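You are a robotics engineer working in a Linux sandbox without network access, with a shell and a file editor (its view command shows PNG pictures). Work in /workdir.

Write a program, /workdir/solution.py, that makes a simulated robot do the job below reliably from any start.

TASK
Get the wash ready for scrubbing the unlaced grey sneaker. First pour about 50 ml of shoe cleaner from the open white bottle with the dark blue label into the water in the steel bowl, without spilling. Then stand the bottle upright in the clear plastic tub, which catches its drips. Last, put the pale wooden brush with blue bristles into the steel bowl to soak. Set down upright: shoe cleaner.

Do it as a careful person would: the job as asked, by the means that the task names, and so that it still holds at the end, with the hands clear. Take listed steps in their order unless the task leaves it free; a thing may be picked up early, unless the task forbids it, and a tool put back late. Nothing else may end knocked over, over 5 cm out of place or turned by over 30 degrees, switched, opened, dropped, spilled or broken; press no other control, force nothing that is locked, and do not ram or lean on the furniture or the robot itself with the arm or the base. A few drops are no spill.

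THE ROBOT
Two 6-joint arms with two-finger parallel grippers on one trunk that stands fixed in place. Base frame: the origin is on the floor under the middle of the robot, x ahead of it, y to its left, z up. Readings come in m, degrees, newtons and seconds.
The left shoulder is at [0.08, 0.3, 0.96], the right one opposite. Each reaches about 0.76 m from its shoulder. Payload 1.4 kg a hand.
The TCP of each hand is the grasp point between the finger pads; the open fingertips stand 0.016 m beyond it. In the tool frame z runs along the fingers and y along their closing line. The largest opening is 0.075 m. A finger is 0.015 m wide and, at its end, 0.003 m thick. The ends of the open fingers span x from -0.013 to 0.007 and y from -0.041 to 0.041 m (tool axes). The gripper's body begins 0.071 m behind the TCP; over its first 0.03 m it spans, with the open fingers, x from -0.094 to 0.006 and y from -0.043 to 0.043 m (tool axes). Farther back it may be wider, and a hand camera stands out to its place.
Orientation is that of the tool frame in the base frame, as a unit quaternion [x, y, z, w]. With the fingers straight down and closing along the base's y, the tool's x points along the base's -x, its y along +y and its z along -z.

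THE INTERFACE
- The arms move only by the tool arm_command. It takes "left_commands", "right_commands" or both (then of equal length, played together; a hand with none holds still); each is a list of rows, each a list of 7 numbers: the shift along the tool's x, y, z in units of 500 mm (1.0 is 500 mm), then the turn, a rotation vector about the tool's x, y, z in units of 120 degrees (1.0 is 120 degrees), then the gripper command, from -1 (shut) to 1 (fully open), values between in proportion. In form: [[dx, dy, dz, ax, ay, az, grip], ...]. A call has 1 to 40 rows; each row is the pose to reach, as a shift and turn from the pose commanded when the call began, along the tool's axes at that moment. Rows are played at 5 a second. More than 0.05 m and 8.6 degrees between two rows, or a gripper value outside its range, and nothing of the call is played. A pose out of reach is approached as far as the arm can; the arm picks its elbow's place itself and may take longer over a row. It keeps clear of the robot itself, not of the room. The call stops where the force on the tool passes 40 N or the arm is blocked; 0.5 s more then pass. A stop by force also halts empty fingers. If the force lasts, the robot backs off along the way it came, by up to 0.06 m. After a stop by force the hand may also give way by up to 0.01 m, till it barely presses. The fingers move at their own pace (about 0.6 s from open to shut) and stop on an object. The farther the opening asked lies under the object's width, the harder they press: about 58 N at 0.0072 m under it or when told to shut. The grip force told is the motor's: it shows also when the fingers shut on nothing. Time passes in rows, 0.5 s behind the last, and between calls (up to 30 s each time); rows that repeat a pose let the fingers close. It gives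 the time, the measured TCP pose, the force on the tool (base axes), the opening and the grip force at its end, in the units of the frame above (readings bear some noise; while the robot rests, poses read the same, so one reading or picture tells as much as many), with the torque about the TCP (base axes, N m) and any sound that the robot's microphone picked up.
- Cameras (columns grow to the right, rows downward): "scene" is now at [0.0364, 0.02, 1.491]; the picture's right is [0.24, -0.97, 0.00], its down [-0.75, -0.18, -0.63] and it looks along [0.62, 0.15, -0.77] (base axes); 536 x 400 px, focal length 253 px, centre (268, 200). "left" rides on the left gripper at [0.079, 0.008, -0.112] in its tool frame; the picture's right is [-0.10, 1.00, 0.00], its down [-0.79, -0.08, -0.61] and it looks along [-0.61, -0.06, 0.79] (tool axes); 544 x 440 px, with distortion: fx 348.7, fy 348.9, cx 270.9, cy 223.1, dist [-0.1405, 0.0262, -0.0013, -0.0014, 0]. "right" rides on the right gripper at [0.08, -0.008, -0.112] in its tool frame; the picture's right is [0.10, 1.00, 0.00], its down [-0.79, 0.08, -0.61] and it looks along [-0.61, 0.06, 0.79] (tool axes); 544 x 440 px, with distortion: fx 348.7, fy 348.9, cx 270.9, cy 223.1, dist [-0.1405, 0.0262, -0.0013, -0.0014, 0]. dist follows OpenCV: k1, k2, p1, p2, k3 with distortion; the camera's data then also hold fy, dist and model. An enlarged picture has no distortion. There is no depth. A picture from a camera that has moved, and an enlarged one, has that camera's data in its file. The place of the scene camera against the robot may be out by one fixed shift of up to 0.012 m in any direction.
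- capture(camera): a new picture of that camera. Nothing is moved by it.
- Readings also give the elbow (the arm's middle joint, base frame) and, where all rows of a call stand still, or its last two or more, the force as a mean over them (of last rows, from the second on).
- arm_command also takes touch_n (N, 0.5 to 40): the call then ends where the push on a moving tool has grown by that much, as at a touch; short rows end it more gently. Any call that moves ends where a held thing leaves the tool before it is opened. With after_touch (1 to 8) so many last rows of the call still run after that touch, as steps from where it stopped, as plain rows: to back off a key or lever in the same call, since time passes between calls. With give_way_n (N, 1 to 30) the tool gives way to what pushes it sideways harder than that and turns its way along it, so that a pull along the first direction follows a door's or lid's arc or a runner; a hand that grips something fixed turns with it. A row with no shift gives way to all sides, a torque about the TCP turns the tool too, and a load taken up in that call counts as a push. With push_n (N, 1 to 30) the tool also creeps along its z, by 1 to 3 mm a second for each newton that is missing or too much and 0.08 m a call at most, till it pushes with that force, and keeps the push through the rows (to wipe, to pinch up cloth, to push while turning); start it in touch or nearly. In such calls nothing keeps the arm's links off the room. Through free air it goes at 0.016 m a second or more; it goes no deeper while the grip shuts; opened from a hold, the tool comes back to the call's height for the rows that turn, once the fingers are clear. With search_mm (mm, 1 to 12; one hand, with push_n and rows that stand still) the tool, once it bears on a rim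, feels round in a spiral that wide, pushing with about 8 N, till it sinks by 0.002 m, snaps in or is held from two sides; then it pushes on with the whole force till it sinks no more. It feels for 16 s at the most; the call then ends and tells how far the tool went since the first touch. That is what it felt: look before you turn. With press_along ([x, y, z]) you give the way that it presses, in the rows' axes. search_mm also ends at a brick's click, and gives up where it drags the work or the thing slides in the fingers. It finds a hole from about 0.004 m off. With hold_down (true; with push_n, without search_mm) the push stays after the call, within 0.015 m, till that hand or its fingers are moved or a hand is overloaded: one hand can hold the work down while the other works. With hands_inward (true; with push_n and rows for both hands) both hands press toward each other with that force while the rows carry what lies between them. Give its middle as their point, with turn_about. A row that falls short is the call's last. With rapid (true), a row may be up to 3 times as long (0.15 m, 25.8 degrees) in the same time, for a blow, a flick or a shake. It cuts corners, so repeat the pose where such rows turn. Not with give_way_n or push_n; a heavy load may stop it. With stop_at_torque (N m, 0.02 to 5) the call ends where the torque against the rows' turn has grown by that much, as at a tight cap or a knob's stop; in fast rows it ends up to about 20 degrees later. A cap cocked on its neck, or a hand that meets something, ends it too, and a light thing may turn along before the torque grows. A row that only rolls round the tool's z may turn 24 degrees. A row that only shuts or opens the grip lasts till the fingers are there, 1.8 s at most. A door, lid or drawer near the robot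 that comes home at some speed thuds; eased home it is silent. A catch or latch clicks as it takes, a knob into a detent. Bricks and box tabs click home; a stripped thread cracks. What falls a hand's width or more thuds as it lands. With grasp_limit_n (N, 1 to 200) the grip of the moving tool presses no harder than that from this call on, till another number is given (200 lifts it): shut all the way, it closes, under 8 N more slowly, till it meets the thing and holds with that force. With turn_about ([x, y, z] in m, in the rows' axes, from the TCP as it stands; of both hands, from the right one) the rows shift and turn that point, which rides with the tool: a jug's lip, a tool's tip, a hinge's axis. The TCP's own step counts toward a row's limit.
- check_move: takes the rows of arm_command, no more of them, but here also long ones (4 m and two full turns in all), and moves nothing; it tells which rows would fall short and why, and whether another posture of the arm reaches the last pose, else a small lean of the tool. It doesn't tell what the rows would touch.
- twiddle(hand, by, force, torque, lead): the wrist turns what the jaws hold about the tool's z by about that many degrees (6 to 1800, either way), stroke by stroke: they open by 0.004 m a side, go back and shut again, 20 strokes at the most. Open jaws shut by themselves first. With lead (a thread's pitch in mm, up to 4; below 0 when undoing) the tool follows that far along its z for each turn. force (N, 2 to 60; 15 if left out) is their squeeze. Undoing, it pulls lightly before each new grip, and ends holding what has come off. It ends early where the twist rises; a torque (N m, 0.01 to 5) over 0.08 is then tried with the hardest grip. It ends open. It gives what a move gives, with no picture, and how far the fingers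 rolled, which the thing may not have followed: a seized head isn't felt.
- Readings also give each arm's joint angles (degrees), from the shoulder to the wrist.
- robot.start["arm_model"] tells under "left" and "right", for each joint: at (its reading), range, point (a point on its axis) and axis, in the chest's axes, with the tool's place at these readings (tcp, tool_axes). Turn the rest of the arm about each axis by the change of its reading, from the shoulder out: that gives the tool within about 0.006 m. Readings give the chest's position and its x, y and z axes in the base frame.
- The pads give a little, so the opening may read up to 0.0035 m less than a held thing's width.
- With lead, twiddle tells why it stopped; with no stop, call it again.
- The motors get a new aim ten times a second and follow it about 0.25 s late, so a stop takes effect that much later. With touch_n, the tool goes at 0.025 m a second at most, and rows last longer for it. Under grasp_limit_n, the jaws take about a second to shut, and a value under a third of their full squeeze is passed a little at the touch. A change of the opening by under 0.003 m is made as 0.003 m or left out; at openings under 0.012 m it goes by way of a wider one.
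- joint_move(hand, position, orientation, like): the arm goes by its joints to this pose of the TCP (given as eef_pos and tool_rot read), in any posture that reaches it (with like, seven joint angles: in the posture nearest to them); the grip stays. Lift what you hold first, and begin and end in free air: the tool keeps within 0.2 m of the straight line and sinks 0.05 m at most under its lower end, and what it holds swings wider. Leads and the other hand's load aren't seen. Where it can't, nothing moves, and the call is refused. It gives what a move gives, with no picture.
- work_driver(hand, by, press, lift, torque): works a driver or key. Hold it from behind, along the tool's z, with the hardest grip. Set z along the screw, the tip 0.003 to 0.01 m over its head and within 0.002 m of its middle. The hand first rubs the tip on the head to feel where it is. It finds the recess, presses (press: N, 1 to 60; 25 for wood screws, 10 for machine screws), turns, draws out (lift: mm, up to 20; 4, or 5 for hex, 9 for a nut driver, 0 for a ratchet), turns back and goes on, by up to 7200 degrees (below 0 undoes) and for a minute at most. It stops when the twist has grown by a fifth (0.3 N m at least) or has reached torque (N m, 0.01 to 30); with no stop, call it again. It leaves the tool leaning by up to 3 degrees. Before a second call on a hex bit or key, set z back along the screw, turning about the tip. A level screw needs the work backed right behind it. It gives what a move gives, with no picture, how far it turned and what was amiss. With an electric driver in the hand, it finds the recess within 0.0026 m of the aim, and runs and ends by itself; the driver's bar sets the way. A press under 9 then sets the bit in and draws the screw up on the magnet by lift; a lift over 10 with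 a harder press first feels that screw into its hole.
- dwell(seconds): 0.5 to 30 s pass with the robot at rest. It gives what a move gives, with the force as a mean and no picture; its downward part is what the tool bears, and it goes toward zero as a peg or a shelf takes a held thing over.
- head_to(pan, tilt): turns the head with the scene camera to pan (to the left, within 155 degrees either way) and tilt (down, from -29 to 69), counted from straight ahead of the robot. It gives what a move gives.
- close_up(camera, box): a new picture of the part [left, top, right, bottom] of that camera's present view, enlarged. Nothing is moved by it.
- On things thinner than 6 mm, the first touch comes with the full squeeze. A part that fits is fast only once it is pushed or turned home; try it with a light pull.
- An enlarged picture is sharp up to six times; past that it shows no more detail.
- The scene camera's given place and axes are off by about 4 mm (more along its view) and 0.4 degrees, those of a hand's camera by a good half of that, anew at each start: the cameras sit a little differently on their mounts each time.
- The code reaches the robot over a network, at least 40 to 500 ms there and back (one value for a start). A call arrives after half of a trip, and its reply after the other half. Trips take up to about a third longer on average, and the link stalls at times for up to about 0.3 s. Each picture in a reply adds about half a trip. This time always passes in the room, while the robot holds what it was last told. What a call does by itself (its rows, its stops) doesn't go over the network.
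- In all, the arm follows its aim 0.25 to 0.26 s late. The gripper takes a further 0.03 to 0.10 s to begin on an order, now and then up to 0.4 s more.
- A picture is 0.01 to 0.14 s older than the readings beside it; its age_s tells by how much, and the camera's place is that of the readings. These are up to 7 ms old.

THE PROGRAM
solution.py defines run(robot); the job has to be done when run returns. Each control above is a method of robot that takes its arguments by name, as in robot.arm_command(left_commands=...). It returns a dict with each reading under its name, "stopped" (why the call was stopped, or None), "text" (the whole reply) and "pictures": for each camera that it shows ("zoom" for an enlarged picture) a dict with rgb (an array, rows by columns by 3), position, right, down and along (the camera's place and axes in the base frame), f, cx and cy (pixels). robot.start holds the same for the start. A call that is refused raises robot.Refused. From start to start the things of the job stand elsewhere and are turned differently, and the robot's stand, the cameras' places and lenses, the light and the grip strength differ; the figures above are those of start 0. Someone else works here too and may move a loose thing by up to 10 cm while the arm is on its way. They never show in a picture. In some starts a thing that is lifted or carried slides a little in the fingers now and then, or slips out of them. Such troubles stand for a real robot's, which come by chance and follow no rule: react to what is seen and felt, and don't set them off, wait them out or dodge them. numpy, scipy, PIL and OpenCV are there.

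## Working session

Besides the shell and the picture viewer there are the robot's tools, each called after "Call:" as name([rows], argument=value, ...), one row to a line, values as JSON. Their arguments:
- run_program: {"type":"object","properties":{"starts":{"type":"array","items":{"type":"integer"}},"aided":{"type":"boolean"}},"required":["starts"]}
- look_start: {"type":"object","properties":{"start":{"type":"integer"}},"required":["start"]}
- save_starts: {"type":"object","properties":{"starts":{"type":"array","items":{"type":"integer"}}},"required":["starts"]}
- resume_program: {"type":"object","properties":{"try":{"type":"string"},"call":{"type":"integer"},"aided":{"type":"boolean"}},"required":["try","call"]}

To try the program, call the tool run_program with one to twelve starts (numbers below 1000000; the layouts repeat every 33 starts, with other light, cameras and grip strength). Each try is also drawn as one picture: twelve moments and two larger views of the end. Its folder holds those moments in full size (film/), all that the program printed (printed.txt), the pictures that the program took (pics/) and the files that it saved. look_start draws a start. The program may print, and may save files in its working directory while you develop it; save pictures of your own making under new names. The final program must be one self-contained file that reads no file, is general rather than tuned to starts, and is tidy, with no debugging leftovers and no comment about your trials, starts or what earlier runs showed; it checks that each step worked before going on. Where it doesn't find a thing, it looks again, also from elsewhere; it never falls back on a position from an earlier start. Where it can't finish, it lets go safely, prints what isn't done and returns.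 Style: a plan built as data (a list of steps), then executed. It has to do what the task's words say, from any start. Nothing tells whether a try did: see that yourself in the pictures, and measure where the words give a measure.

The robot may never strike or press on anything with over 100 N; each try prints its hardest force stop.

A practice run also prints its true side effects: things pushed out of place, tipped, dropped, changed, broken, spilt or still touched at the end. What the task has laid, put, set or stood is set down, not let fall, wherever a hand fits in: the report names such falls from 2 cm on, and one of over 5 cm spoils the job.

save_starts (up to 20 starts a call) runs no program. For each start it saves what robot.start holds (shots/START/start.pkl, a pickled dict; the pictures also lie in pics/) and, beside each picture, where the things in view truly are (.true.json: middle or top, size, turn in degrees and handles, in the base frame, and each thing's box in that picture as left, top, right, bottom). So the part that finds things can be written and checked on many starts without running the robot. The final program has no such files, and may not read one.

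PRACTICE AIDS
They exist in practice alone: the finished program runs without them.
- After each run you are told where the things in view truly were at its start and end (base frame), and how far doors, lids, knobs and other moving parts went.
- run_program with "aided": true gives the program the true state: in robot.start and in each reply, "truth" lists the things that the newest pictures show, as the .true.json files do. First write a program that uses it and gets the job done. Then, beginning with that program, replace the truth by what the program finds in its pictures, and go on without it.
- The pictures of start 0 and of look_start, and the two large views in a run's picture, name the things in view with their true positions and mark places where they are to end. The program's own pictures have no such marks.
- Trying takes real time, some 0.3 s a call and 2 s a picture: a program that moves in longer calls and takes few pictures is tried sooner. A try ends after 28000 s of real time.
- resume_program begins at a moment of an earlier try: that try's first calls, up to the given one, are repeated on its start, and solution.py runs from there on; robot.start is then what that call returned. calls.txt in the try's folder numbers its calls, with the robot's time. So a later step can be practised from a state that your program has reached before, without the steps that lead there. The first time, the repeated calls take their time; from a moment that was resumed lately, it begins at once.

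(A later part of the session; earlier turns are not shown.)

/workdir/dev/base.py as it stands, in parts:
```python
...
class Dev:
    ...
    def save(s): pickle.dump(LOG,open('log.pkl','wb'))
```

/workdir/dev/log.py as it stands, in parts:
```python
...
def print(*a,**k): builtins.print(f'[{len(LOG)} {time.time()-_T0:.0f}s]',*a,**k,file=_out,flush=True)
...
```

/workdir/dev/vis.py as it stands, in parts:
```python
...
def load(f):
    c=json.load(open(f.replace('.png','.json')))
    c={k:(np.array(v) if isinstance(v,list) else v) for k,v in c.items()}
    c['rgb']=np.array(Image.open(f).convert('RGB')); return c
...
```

View /workdir/runs/029_start126/film.png

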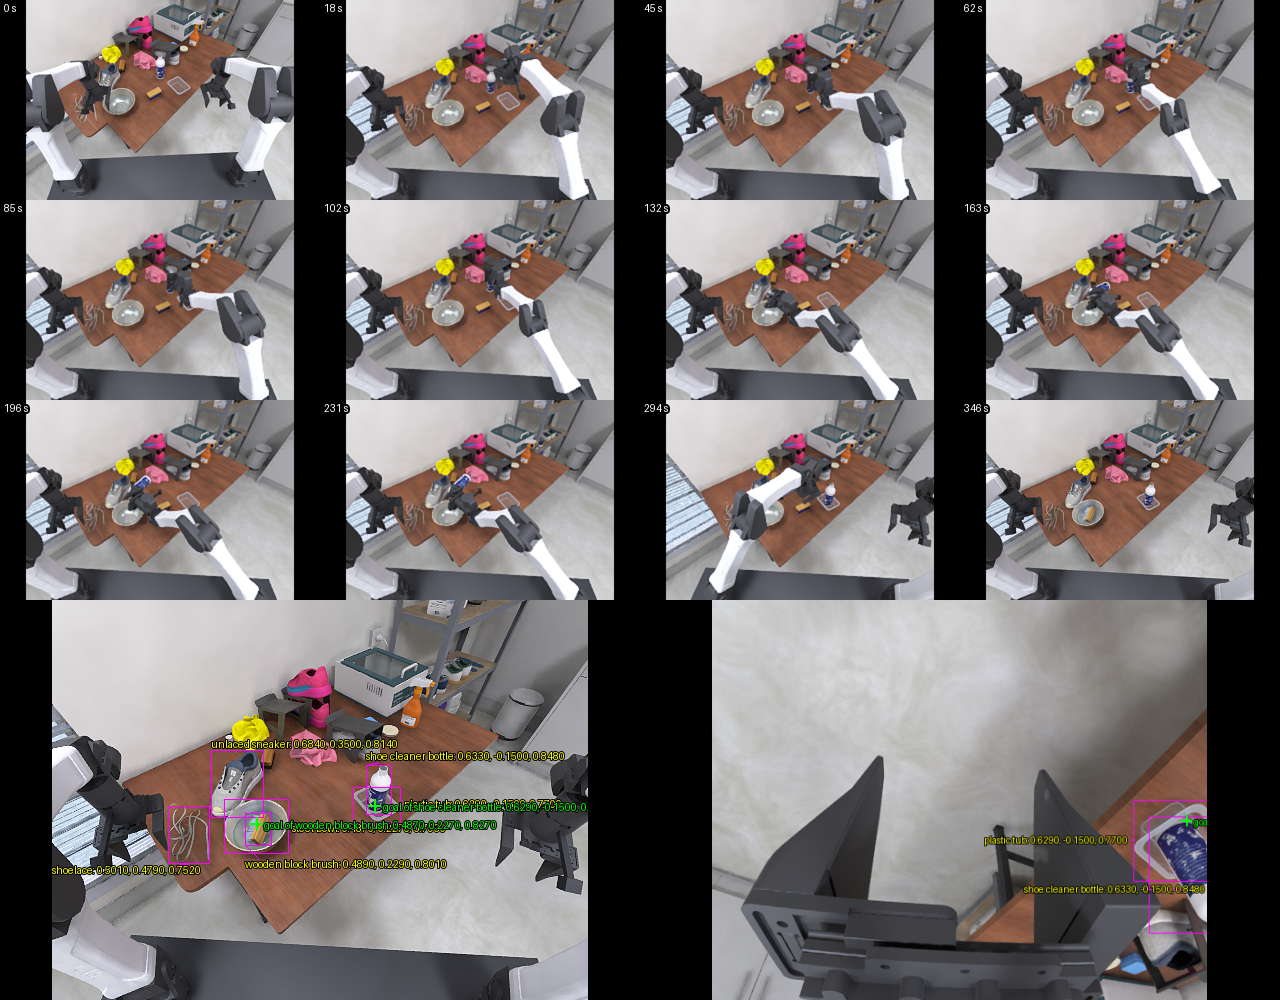

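Call:
run_program(starts=[200,201,204,208,209,211,213,214,215,216,217,219])

```text
start 200: the program ran to its end; ended at 310 s after 135 calls; force stops 0; side effects: none; picture: runs/030_start200/film.png
truly, at the start (base frame, m): shoe cleaner bottle middle [0.665, 0.08, 0.844], turned 119.0 degrees; steel bowl middle [0.515, 0.2, 0.793], turned -120.0 degrees; plastic tub middle [0.658, -0.215, 0.77], turned 67.0 degrees; wooden block brush middle [0.461, -0.027, 0.772], turned 81.0 degrees; shoelace middle [0.501, 0.479, 0.752]; unlaced sneaker middle [0.684, 0.35, 0.814], turned 157.0 degrees
truly, at the end (base frame, m): shoe cleaner bottle middle [0.655, -0.215, 0.848], turned 95.0 degrees; steel bowl middle [0.515, 0.2, 0.793], turned -120.0 degrees; plastic tub middle [0.658, -0.215, 0.77], turned 67.0 degrees; wooden block brush middle [0.518, 0.206, 0.801], turned 168.0 degrees; shoelace middle [0.501, 0.479, 0.752]; unlaced sneaker middle [0.684, 0.35, 0.814], turned 157.0 degrees
Done: about 50 ml poured, the bottle is in the tub, the brush is in the bowl.

start 201: the program ran to its end; ended at 277 s after 141 calls; force stops 0; side effects: none; picture: runs/030_start201/film.png
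truly, at the start (base frame, m): shoe cleaner bottle middle [0.699, -0.02, 0.844], turned 107.0 degrees; steel bowl middle [0.48, 0.169, 0.793], turned -146.0 degrees; plastic tub middle [0.619, -0.264, 0.77], turned -8.0 degrees; wooden block brush middle [0.363, -0.023, 0.772], turned -155.0 degrees; shoelace middle [0.465, 0.443, 0.752]; unlaced sneaker middle [0.648, 0.314, 0.814], turned 157.0 degrees
truly, at the end (base frame, m): shoe cleaner bottle middle [0.618, -0.264, 0.848], turned 86.0 degrees; steel bowl middle [0.48, 0.169, 0.793], turned -146.0 degrees; plastic tub middle [0.619, -0.264, 0.77], turned -8.0 degrees; wooden block brush middle [0.483, 0.175, 0.801], turned 162.0 degrees; shoelace middle [0.465, 0.443, 0.752]; unlaced sneaker middle [0.648, 0.314, 0.814], turned 157.0 degrees
Done: about 52 ml poured, the bottle is in the tub, the brush is in the bowl.

start 204: the program ran to its end; ended at 351 s after 162 calls; force stops 0; side effects: none; picture: runs/030_start204/film.png
truly, at the start (base frame, m): shoe cleaner bottle middle [0.708, 0.076, 0.844], turned -142.0 degrees; steel bowl middle [0.54, 0.222, 0.793], turned -95.0 degrees; plastic tub middle [0.714, -0.201, 0.77], turned -117.0 degrees; wooden block brush middle [0.563, -0.086, 0.772], turned 87.0 degrees; shoelace middle [0.536, 0.514, 0.752]; unlaced sneaker middle [0.719, 0.385, 0.814], turned 157.0 degrees
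truly, at the end (base frame, m): shoe cleaner bottle middle [0.718, -0.201, 0.848], turned -154.0 degrees; steel bowl middle [0.54, 0.222, 0.793], turned -95.0 degrees; plastic tub middle [0.714, -0.201, 0.77], turned -117.0 degrees; wooden block brush middle [0.547, 0.219, 0.801], turned -9.0 degrees; shoelace middle [0.536, 0.514, 0.752]
Trouble while trying to take the brush: the brush is not where it was.
Done: about 50 ml poured, the bottle is in the tub, the brush is in the bowl.

start 208: the program ran to its end; ended at 246 s after 133 calls; force stops 0; side effects: none; picture: runs/030_start208/film.png
truly, at the start (base frame, m): shoe cleaner bottle middle [0.651, 0.052, 0.844], turned 40.0 degrees; steel bowl middle [0.508, 0.19, 0.793], turned 22.0 degrees; plastic tub middle [0.675, -0.097, 0.77], turned 31.0 degrees; wooden block brush middle [0.439, 0.004, 0.772], turned 166.0 degrees; shoelace middle [0.501, 0.479, 0.752]; unlaced sneaker middle [0.684, 0.35, 0.814], turned 157.0 degrees
truly, at the end (base frame, m): shoe cleaner bottle middle [0.674, -0.096, 0.848], turned 28.0 degrees; steel bowl middle [0.508, 0.19, 0.793], turned 22.0 degrees; plastic tub middle [0.675, -0.097, 0.77], turned 31.0 degrees; wooden block brush middle [0.511, 0.194, 0.801], turned 166.0 degrees; shoelace middle [0.501, 0.479, 0.752]; unlaced sneaker middle [0.684, 0.35, 0.814], turned 157.0 degrees
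Done: about 50 ml poured, the bottle is in the tub, the brush is in the bowl.

start 209: the program ran to its end; ended at 262 s after 133 calls; force stops 0; side effects: none; picture: runs/030_start209/film.png
truly, at the start (base frame, m): shoe cleaner bottle middle [0.7, 0.001, 0.844], turned -19.0 degrees; steel bowl middle [0.47, 0.164, 0.793], turned 138.0 degrees; plastic tub middle [0.686, -0.187, 0.77], turned -127.0 degrees; wooden block brush middle [0.456, -0.054, 0.772], turned 122.0 degrees; shoelace middle [0.465, 0.443, 0.752]; unlaced sneaker middle [0.648, 0.314, 0.814], turned 157.0 degrees
truly, at the end (base frame, m): shoe cleaner bottle middle [0.698, -0.184, 0.848], turned -33.0 degrees; steel bowl middle [0.47, 0.164, 0.793], turned 138.0 degrees; plastic tub middle [0.687, -0.187, 0.77], turned -127.0 degrees; wooden block brush middle [0.471, 0.17, 0.801], turned 162.0 degrees; shoelace middle [0.465, 0.443, 0.752]; unlaced sneaker middle [0.648, 0.314, 0.814], turned 157.0 degrees
Done: about 48 ml poured, the bottle is in the tub, the brush is in the bowl.

start 211: the program ran to its end; ended at 437 s after 216 calls; force stops 0; side effects: none; picture: runs/030_start211/film.png
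truly, at the start (base frame, m): shoe cleaner bottle middle [0.734, 0.181, 0.844], turned -177.0 degrees; steel bowl middle [0.476, 0.221, 0.793], turned -52.0 degrees; plastic tub middle [0.678, 0.008, 0.77], turned -80.0 degrees; wooden block brush middle [0.497, -0.118, 0.772], turned -58.0 degrees; shoelace middle [0.465, 0.514, 0.752]; unlaced sneaker middle [0.648, 0.385, 0.814], turned 157.0 degrees; horsehair brush middle [0.826, 0.303, 0.771], turned 1.0 degrees
truly, at the end (base frame, m): shoe cleaner bottle middle [0.681, 0.009, 0.848], turned 162.0 degrees; steel bowl middle [0.476, 0.221, 0.793], turned -52.0 degrees; plastic tub middle [0.678, 0.008, 0.77], turned -80.0 degrees; wooden block brush middle [0.48, 0.22, 0.801], turned -10.0 degrees; shoelace middle [0.465, 0.514, 0.752]; unlaced sneaker middle [0.648, 0.385, 0.814], turned 157.0 degrees
Trouble while trying to pour the cleaner into the bowl: the right arm was stopped: stopped in row 7 (right hand): the held thing left the tool; the commanded pose is now the measured one.
Trouble while trying to put the brush into the bowl: the left arm was stopped: stopped in row 8 (left hand): the held thing left the tool; the commanded pose is now the measured one.
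Done: about 53 ml poured, the bottle is in the tub, the brush is in the bowl.

start 213: the program ran to its end; ended at 386 s after 171 calls; force stops 0; side effects: none; picture: runs/030_start213/film.png
truly, at the start (base frame, m): shoe cleaner bottle middle [0.717, 0.105, 0.844], turned -113.0 degrees; steel bowl middle [0.533, 0.184, 0.793], turned 146.0 degrees; plastic tub middle [0.688, -0.054, 0.77], turned 124.0 degrees; wooden block brush middle [0.489, -0.028, 0.772], turned -49.0 degrees; shoelace middle [0.501, 0.479, 0.752]; unlaced sneaker middle [0.684, 0.35, 0.814], turned 157.0 degrees
truly, at the end (base frame, m): shoe cleaner bottle middle [0.687, -0.054, 0.848], turned -142.0 degrees; steel bowl middle [0.533, 0.184, 0.793], turned 146.0 degrees; plastic tub middle [0.688, -0.054, 0.77], turned 124.0 degrees; wooden block brush middle [0.534, 0.19, 0.801], turned -13.0 degrees; shoelace middle [0.501, 0.479, 0.752]; unlaced sneaker middle [0.684, 0.35, 0.814], turned 157.0 degrees
Trouble while trying to take the bottle: the right arm was stopped: stopped in row 7 (right hand): the held thing left the tool; the commanded pose is now the measured one.
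Done: about 50 ml poured, the bottle is in the tub, the brush is in the bowl.

start 214: the program ran to its end; ended at 251 s after 125 calls; force stops 0; side effects: none; picture: runs/030_start214/film.png
truly, at the start (base frame, m): shoe cleaner bottle middle [0.65, 0.097, 0.844], turned 126.0 degrees; steel bowl middle [0.474, 0.148, 0.793], turned -45.0 degrees; plastic tub middle [0.524, -0.153, 0.77], turned -118.0 degrees; wooden block brush middle [0.346, -0.004, 0.772], turned 179.0 degrees; shoelace middle [0.43, 0.479, 0.752]; unlaced sneaker middle [0.613, 0.35, 0.814], turned 157.0 degrees; horsehair brush middle [0.791, 0.267, 0.771], turned 1.0 degrees
truly, at the end (base frame, m): shoe cleaner bottle middle [0.521, -0.156, 0.848], turned 75.0 degrees; steel bowl middle [0.474, 0.148, 0.793], turned -45.0 degrees; plastic tub middle [0.524, -0.153, 0.77], turned -118.0 degrees; wooden block brush middle [0.481, 0.153, 0.801], turned 160.0 degrees; shoelace middle [0.43, 0.479, 0.752]; unlaced sneaker middle [0.613, 0.35, 0.814], turned 157.0 degrees
Done: about 50 ml poured, the bottle is in the tub, the brush is in the bowl.

start 215: the program ran to its end; ended at 307 s after 125 calls; force stops 0; side effects: none; picture: runs/030_start215/film.png
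truly, at the start (base frame, m): shoe cleaner bottle middle [0.678, 0.122, 0.844], turned -81.0 degrees; steel bowl middle [0.499, 0.201, 0.793], turned 63.0 degrees; plastic tub middle [0.662, -0.25, 0.77], turned 154.0 degrees; wooden block brush middle [0.424, -0.035, 0.772], turned -75.0 degrees; shoelace middle [0.501, 0.479, 0.752]; unlaced sneaker middle [0.684, 0.35, 0.814], turned 157.0 degrees
truly, at the end (base frame, m): shoe cleaner bottle middle [0.665, -0.252, 0.848], turned -111.0 degrees; steel bowl middle [0.499, 0.201, 0.793], turned 63.0 degrees; plastic tub middle [0.662, -0.25, 0.77], turned 154.0 degrees; wooden block brush middle [0.501, 0.204, 0.801], turned -14.0 degrees; shoelace middle [0.501, 0.479, 0.752]; unlaced sneaker middle [0.684, 0.35, 0.814], turned 157.0 degrees
Done: about 49 ml poured, the bottle is in the tub, the brush is in the bowl.

start 216: the program ran to its end; ended at 287 s after 133 calls; force stops 0; side effects: none; picture: runs/030_start216/film.png
truly, at the start (base frame, m): shoe cleaner bottle middle [0.645, 0.105, 0.844], turned -5.0 degrees; steel bowl middle [0.509, 0.184, 0.793], turned -45.0 degrees; plastic tub middle [0.694, -0.134, 0.77], turned 153.0 degrees; wooden block brush middle [0.587, 0.033, 0.772], turned -30.0 degrees; shoelace middle [0.465, 0.514, 0.752]; unlaced sneaker middle [0.648, 0.385, 0.814], turned 157.0 degrees; horsehair brush middle [0.826, 0.303, 0.771], turned 1.0 degrees
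truly, at the end (base frame, m): shoe cleaner bottle middle [0.7, -0.133, 0.848], turned -35.0 degrees; steel bowl middle [0.509, 0.184, 0.793], turned -45.0 degrees; plastic tub middle [0.694, -0.134, 0.77], turned 153.0 degrees; wooden block brush middle [0.514, 0.178, 0.801], turned -3.0 degrees; shoelace middle [0.465, 0.514, 0.752]; unlaced sneaker middle [0.648, 0.385, 0.814], turned 157.0 degrees
truly, parts that move: small spray bottle trigger turns from 0 (shut) to 20 (open) degrees: -0 at the start, -0 to -0 on the way, -0 at the end
Done: about 50 ml poured, the bottle is in the tub, the brush is in the bowl.

start 217: the program ran to its end; ended at 249 s after 133 calls; force stops 0; side effects: none; picture: runs/030_start217/film.png
truly, at the start (base frame, m): shoe cleaner bottle middle [0.674, 0.04, 0.844], turned 100.0 degrees; steel bowl middle [0.544, 0.148, 0.793], turned -45.0 degrees; plastic tub middle [0.636, -0.214, 0.77], turned 107.0 degrees; wooden block brush middle [0.45, 0.0, 0.772], turned 30.0 degrees; shoelace middle [0.501, 0.479, 0.752]; unlaced sneaker middle [0.684, 0.35, 0.814], turned 157.0 degrees
truly, at the end (base frame, m): shoe cleaner bottle middle [0.638, -0.214, 0.848], turned 80.0 degrees; steel bowl middle [0.544, 0.148, 0.793], turned -45.0 degrees; plastic tub middle [0.636, -0.214, 0.77], turned 107.0 degrees; wooden block brush middle [0.542, 0.145, 0.801], turned -17.0 degrees; shoelace middle [0.501, 0.479, 0.752]; unlaced sneaker middle [0.684, 0.35, 0.814], turned 157.0 degrees
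Done: about 50 ml poured, the bottle is in the tub, the brush is in the bowl.

start 219: the program ran to its end; ended at 369 s after 196 calls; force stops 0; side effects: none; picture: runs/030_start219/film.png
truly, at the start (base frame, m): shoe cleaner bottle middle [0.689, -0.022, 0.844], turned -32.0 degrees; steel bowl middle [0.445, 0.206, 0.793], turned -130.0 degrees; plastic tub middle [0.6, -0.148, 0.77], turned -64.0 degrees; wooden block brush middle [0.354, -0.025, 0.772], turned 21.0 degrees; shoelace middle [0.43, 0.479, 0.752]; unlaced sneaker middle [0.613, 0.35, 0.814], turned 157.0 degrees; horsehair brush middle [0.791, 0.267, 0.771], turned 1.0 degrees
truly, at the end (base frame, m): shoe cleaner bottle middle [0.596, -0.148, 0.848], turned -29.0 degrees; steel bowl middle [0.445, 0.206, 0.793], turned -130.0 degrees; plastic tub middle [0.6, -0.148, 0.77], turned -65.0 degrees; wooden block brush middle [0.45, 0.208, 0.801], turned -13.0 degrees; shoelace middle [0.43, 0.479, 0.752]; unlaced sneaker middle [0.613, 0.35, 0.814], turned 157.0 degrees
Trouble while trying to pour the cleaner into the bowl: the right arm was stopped: stopped in row 13 (right hand): the held thing left the tool; the commanded pose is now the measured one.
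Trouble while trying to put the brush into the bowl: the left arm was stopped: stopped in row 8 (left hand): the held thing left the tool; the commanded pose is now the measured one.
Trouble while trying to take the brush: the left arm does not follow.
Done: about 50 ml poured, the bottle is in the tub, the brush is in the bowl.
```

```bash
cd /workdir; ls runs/030_start219 runs/030_start219/film; python - <<'EOF'
from PIL import Image
import glob
ims=[]
for n in (200,201,204,208,209,211,213,214,215,216,217,219):
    f=sorted(glob.glob(f'runs/030_start{n}/pics/*_zoom.png'))
    import json
    w=[x for x in f if json.load(open(x.replace('.png','.json')))['f']<500][-1]
    ims.append(Image.open(w).convert('RGB').resize((335,250)))
W=Image.new('RGB',(335*4,250*3))
for j,i in enumerate(ims): W.paste(i,(j%4*335,j//4*250))
W.save('pics/a.png')
EOF
sed -n 120,196p runs/030_start219/calls.txt | cut -c1-210
```

```text
runs/030_start219:
calls.txt
film
film.png
pics
printed.txt
solution.py

runs/030_start219/film:
00_0s.png
01_15s.png
02_46s.png
03_69s.png
04_90s.png
05_111s.png
06_150s.png
07_180s.png
08_213s.png
09_252s.png
10_327s.png
11_369s.png
120 225.1 s close_up
121 227.2 s arm_command
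122 230.2 s arm_command
123 232.6 s arm_command
124 234.4 s arm_command
125 238.6 s arm_command
126 245.0 s arm_command
127 245.1 s close_up
128 245.3 s close_up
129 251.8 s arm_command
130 251.9 s close_up
131 252.1 s close_up
132 252.3 s close_up
133 252.5 s close_up
134 253.2 s close_up
135 253.5 s close_up
136 253.8 s close_up
137 254.3 s close_up
138 255.2 s close_up
139 255.7 s close_up
140 258.8 s arm_command
141 258.9 s capture
142 262.3 s arm_command
143 266.3 s arm_command
144 266.3 s capture
145 269.8 s arm_command
146 271.8 s arm_command
147 271.9 s capture
148 272.3 s close_up
149 275.1 s arm_command
150 275.9 s joint_move
151 278.0 s arm_command
152 283.2 s arm_command
153 289.2 s arm_command
154 289.3 s close_up
155 289.7 s close_up
156 301.9 s arm_command
157 301.9 s close_up
158 302.4 s close_up
159 302.6 s close_up
160 303.1 s close_up
161 305.0 s arm_command
162 305.7 s joint_move
163 308.1 s arm_command
164 314.6 s arm_command
165 314.6 s close_up
166 326.9 s arm_command
167 326.9 s close_up
168 327.1 s close_up
169 327.3 s close_up
170 327.4 s close_up
171 328.0 s close_up
172 328.2 s close_up
173 328.5 s close_up
174 331.2 s arm_command
175 331.3 s capture
176 336.6 s arm_command
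177 336.6 s capture
178 339.7 s arm_command
179 341.5 s arm_command
180 343.5 s arm_command
181 343.6 s capture
182 344.1 s close_up
183 350.6 s arm_command
184 350.6 s close_up
185 350.8 s capture
186 351.4 s close_up
187 353.1 s arm_command
188 356.7 s arm_command
189 358.5 s arm_command
190 361.4 s arm_command
191 365.4 s arm_command
192 365.5 s close_up
193 366.0 s close_up
194 366.9 s close_up
195 367.8 s close_up
196 368.7 s close_up
```

View /workdir/pics/a.png

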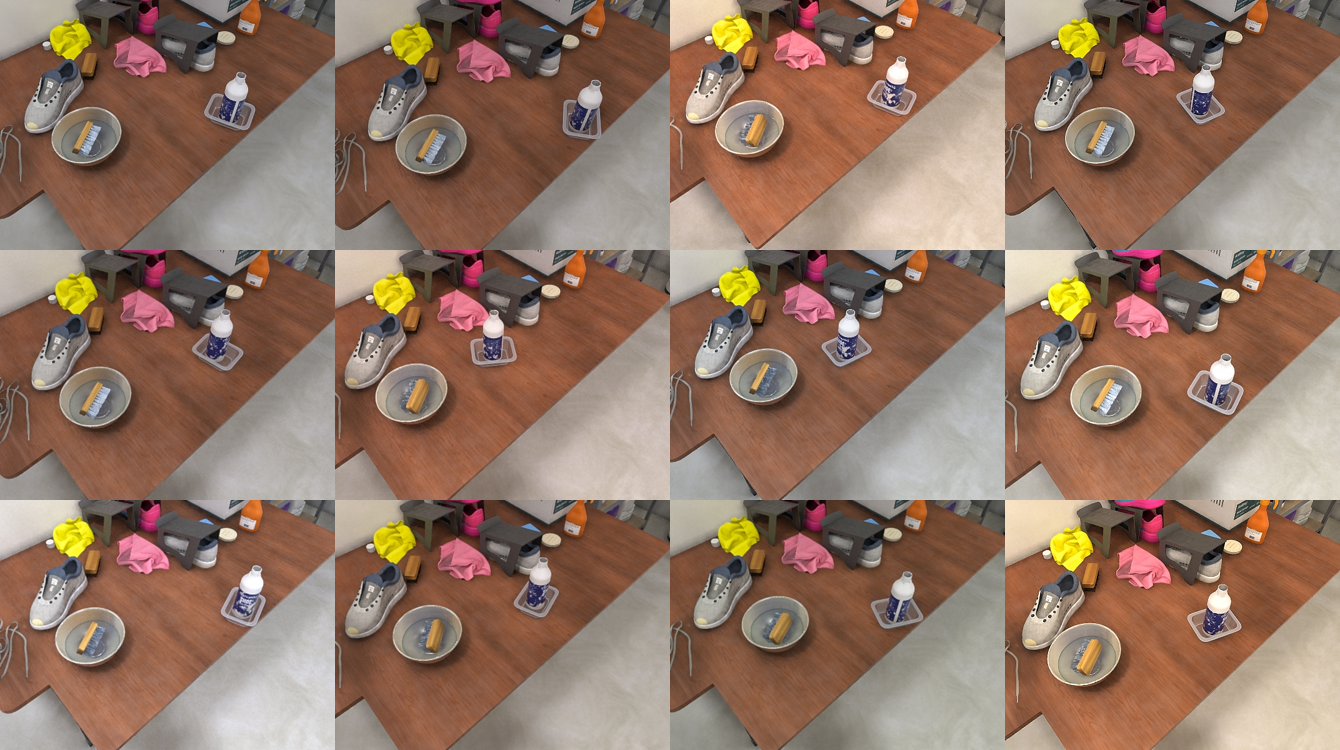

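```bash
cd /workdir; ls runs/030_start219/pics | grep png | sed -n '55,200p' | tr '\n' ' '; python - <<'EOF'
from PIL import Image
import glob,json
fs=[]
for n in (144,147,148,154,155,157,165,167,175,177):
    fs+=glob.glob(f'runs/030_start219/pics/{n:03d}_*.png')[:1]
fs+=['runs/030_start219/film/10_327s.png']
W=Image.new('RGB',(335*4,250*3))
for j,f in enumerate(fs): W.paste(Image.open(f).convert('RGB').resize((335,250)),(j%4*335,j//4*250))
W.save('pics/a.png'); print(fs)
EOF
```

```text
116_zoom.png 118_zoom.png 120_zoom.png 123_zoom.png 125_zoom.png 127_zoom.png 130_zoom.png 132_zoom.png 134_zoom.png 136_zoom.png 140_right.png 141_zoom.png 144_zoom.png 145_right.png 146_zoom.png 154_zoom.png 155_zoom.png 158_zoom.png 159_zoom.png 160_zoom.png 161_zoom.png 162_zoom.png 163_zoom.png 164_zoom.png 165_zoom.png 166_zoom.png 167_zoom.png 169_left.png 173_left.png 176_left.png 177_zoom.png 184_zoom.png 185_zoom.png 188_zoom.png 189_zoom.png 190_zoom.png 191_zoom.png 196_zoom.png 199_zoom.png 200_zoom.png 201_zoom.png 202_zoom.png 203_zoom.png 204_zoom.png 205_zoom.png 207_left.png 209_left.png 213_left.png 214_zoom.png 217_zoom.png 218_left.png 219_zoom.png 226_zoom.png 227_zoom.png 228_zoom.png 229_zoom.png 230_zoom.png ['runs/030_start219/pics/144_zoom.png', 'runs/030_start219/pics/154_zoom.png', 'runs/030_start219/pics/155_zoom.png', 'runs/030_start219/pics/165_zoom.png', 'runs/030_start219/pics/167_zoom.png', 'runs/030_start219/pics/177_zoom.png', 'runs/030_start219/film/10_327s.png']
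```

View /workdir/pics/a.png

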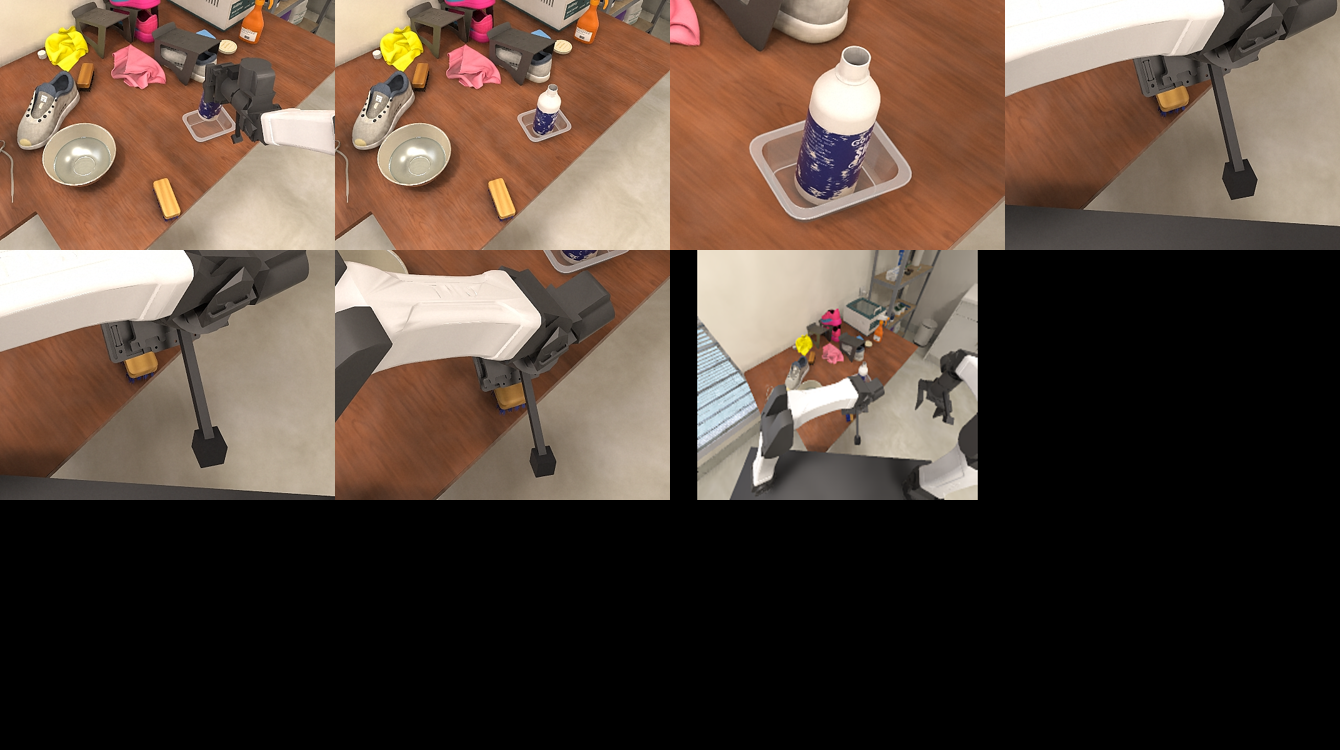

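```bash
cd /workdir; cat > dev/mt.py <<'EOF'
import sys,glob
from PIL import Image, ImageDraw
d=sys.argv[1]; fs=[glob.glob(f'/workdir/runs/{d}/pics/{int(n):03d}_*.png')[0] for n in sys.argv[2:]]
W=Image.new('RGB',(335*4,250*((len(fs)+3)//4)))
for j,f in enumerate(fs):
    im=Image.open(f).convert('RGB').resize((335,250)); ImageDraw.Draw(im).text((4,4),f.split('/')[-1],fill=(255,255,0)); W.paste(im,(j%4*335,j//4*250))
W.save('/workdir/pics/a.png')
EOF
python dev/mt.py 030_start219 176 184 185 188 196 199 207 209
```

```text
(no output)
```

View /workdir/pics/a.png

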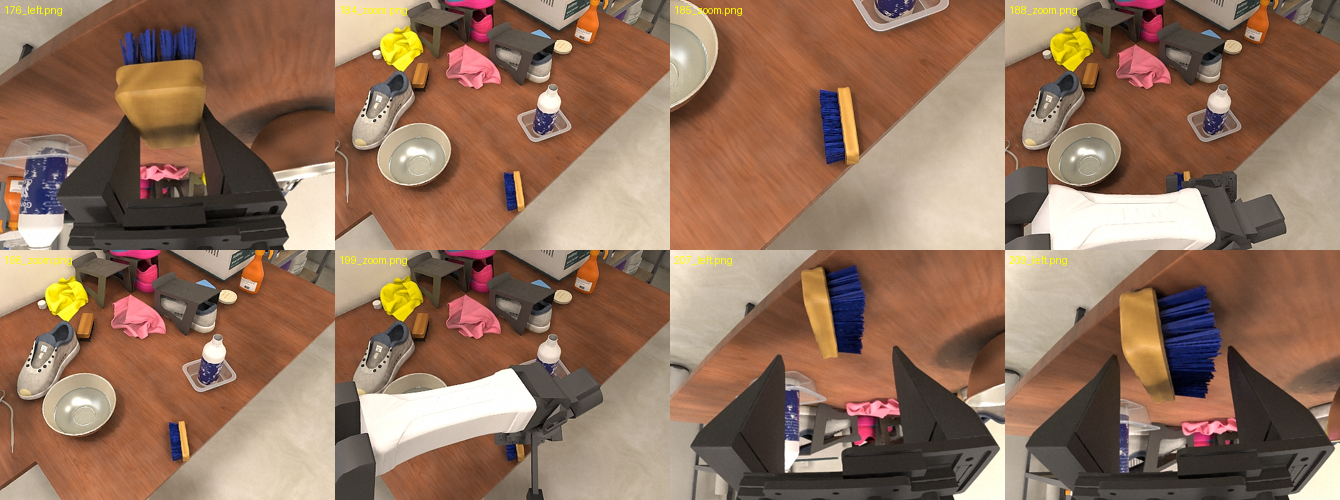

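```bash
cd /workdir; ls runs/030_start204/pics | grep png | tail -42 | tr '\n' ' '; echo; ls runs/030_start211/pics | grep png | tr '\n' ' '; echo; grep -n joint_move runs/030_start211/calls.txt
```

```text
091_zoom.png 094_zoom.png 096_zoom.png 098_zoom.png 101_zoom.png 103_zoom.png 105_zoom.png 108_zoom.png 110_zoom.png 112_zoom.png 116_right.png 117_zoom.png 119_zoom.png 120_right.png 121_zoom.png 131_zoom.png 132_zoom.png 135_zoom.png 137_left.png 141_zoom.png 142_zoom.png 145_zoom.png 147_right.png 150_right.png 162_zoom.png 163_zoom.png 166_zoom.png 167_zoom.png 168_zoom.png 169_zoom.png 171_left.png 174_left.png 178_left.png 179_zoom.png 181_zoom.png 182_left.png 183_zoom.png 190_zoom.png 191_zoom.png 192_zoom.png 193_zoom.png 194_zoom.png 
000_left.png 000_right.png 000_scene.png 005_scene.png 006_zoom.png 007_zoom.png 008_zoom.png 009_zoom.png 010_zoom.png 011_zoom.png 012_zoom.png 015_right.png 019_left.png 024_zoom.png 026_left.png 029_left.png 045_zoom.png 046_zoom.png 049_zoom.png 050_zoom.png 051_zoom.png 052_zoom.png 055_right.png 059_right.png 064_right.png 065_zoom.png 073_zoom.png 074_zoom.png 077_zoom.png 078_zoom.png 079_zoom.png 080_zoom.png 082_right.png 085_right.png 089_right.png 091_zoom.png 093_zoom.png 094_zoom.png 095_zoom.png 096_zoom.png 098_zoom.png 099_zoom.png 100_zoom.png 101_right.png 102_zoom.png 105_zoom.png 107_zoom.png 109_zoom.png 112_zoom.png 114_zoom.png 117_zoom.png 119_zoom.png 121_zoom.png 124_zoom.png 126_zoom.png 128_zoom.png 131_zoom.png 133_zoom.png 135_zoom.png 138_zoom.png 140_zoom.png 142_zoom.png 144_zoom.png 147_zoom.png 149_zoom.png 151_zoom.png 153_zoom.png 156_zoom.png 158_zoom.png 160_zoom.png 162_zoom.png 165_zoom.png 167_zoom.png 169_zoom.png 172_right.png 173_zoom.png 176_zoom.png 177_right.png 178_zoom.png 185_zoom.png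 186_zoom.png 188_zoom.png 189_zoom.png 190_zoom.png 191_zoom.png 192_zoom.png 193_zoom.png 194_zoom.png 195_zoom.png 196_zoom.png 197_zoom.png 199_left.png 203_left.png 207_left.png 208_zoom.png 215_zoom.png 216_zoom.png 218_zoom.png 219_zoom.png 220_zoom.png 221_zoom.png 222_zoom.png 223_zoom.png 224_zoom.png 225_zoom.png 226_zoom.png 227_zoom.png 230_left.png 233_left.png 236_left.png 237_zoom.png 240_zoom.png 241_left.png 242_zoom.png 248_zoom.png 249_zoom.png 250_zoom.png 251_zoom.png 252_zoom.png 
52:52 124.1 s joint_move
177:177 367.4 s joint_move
```

```bash
cd /workdir; python dev/mt.py 030_start204 131 135 137 141 142 147 162 171; cp pics/a.png pics/b.png; python dev/mt.py 030_start211 45 64 65 73 74 207 215 216
```

```text
(no output)
```

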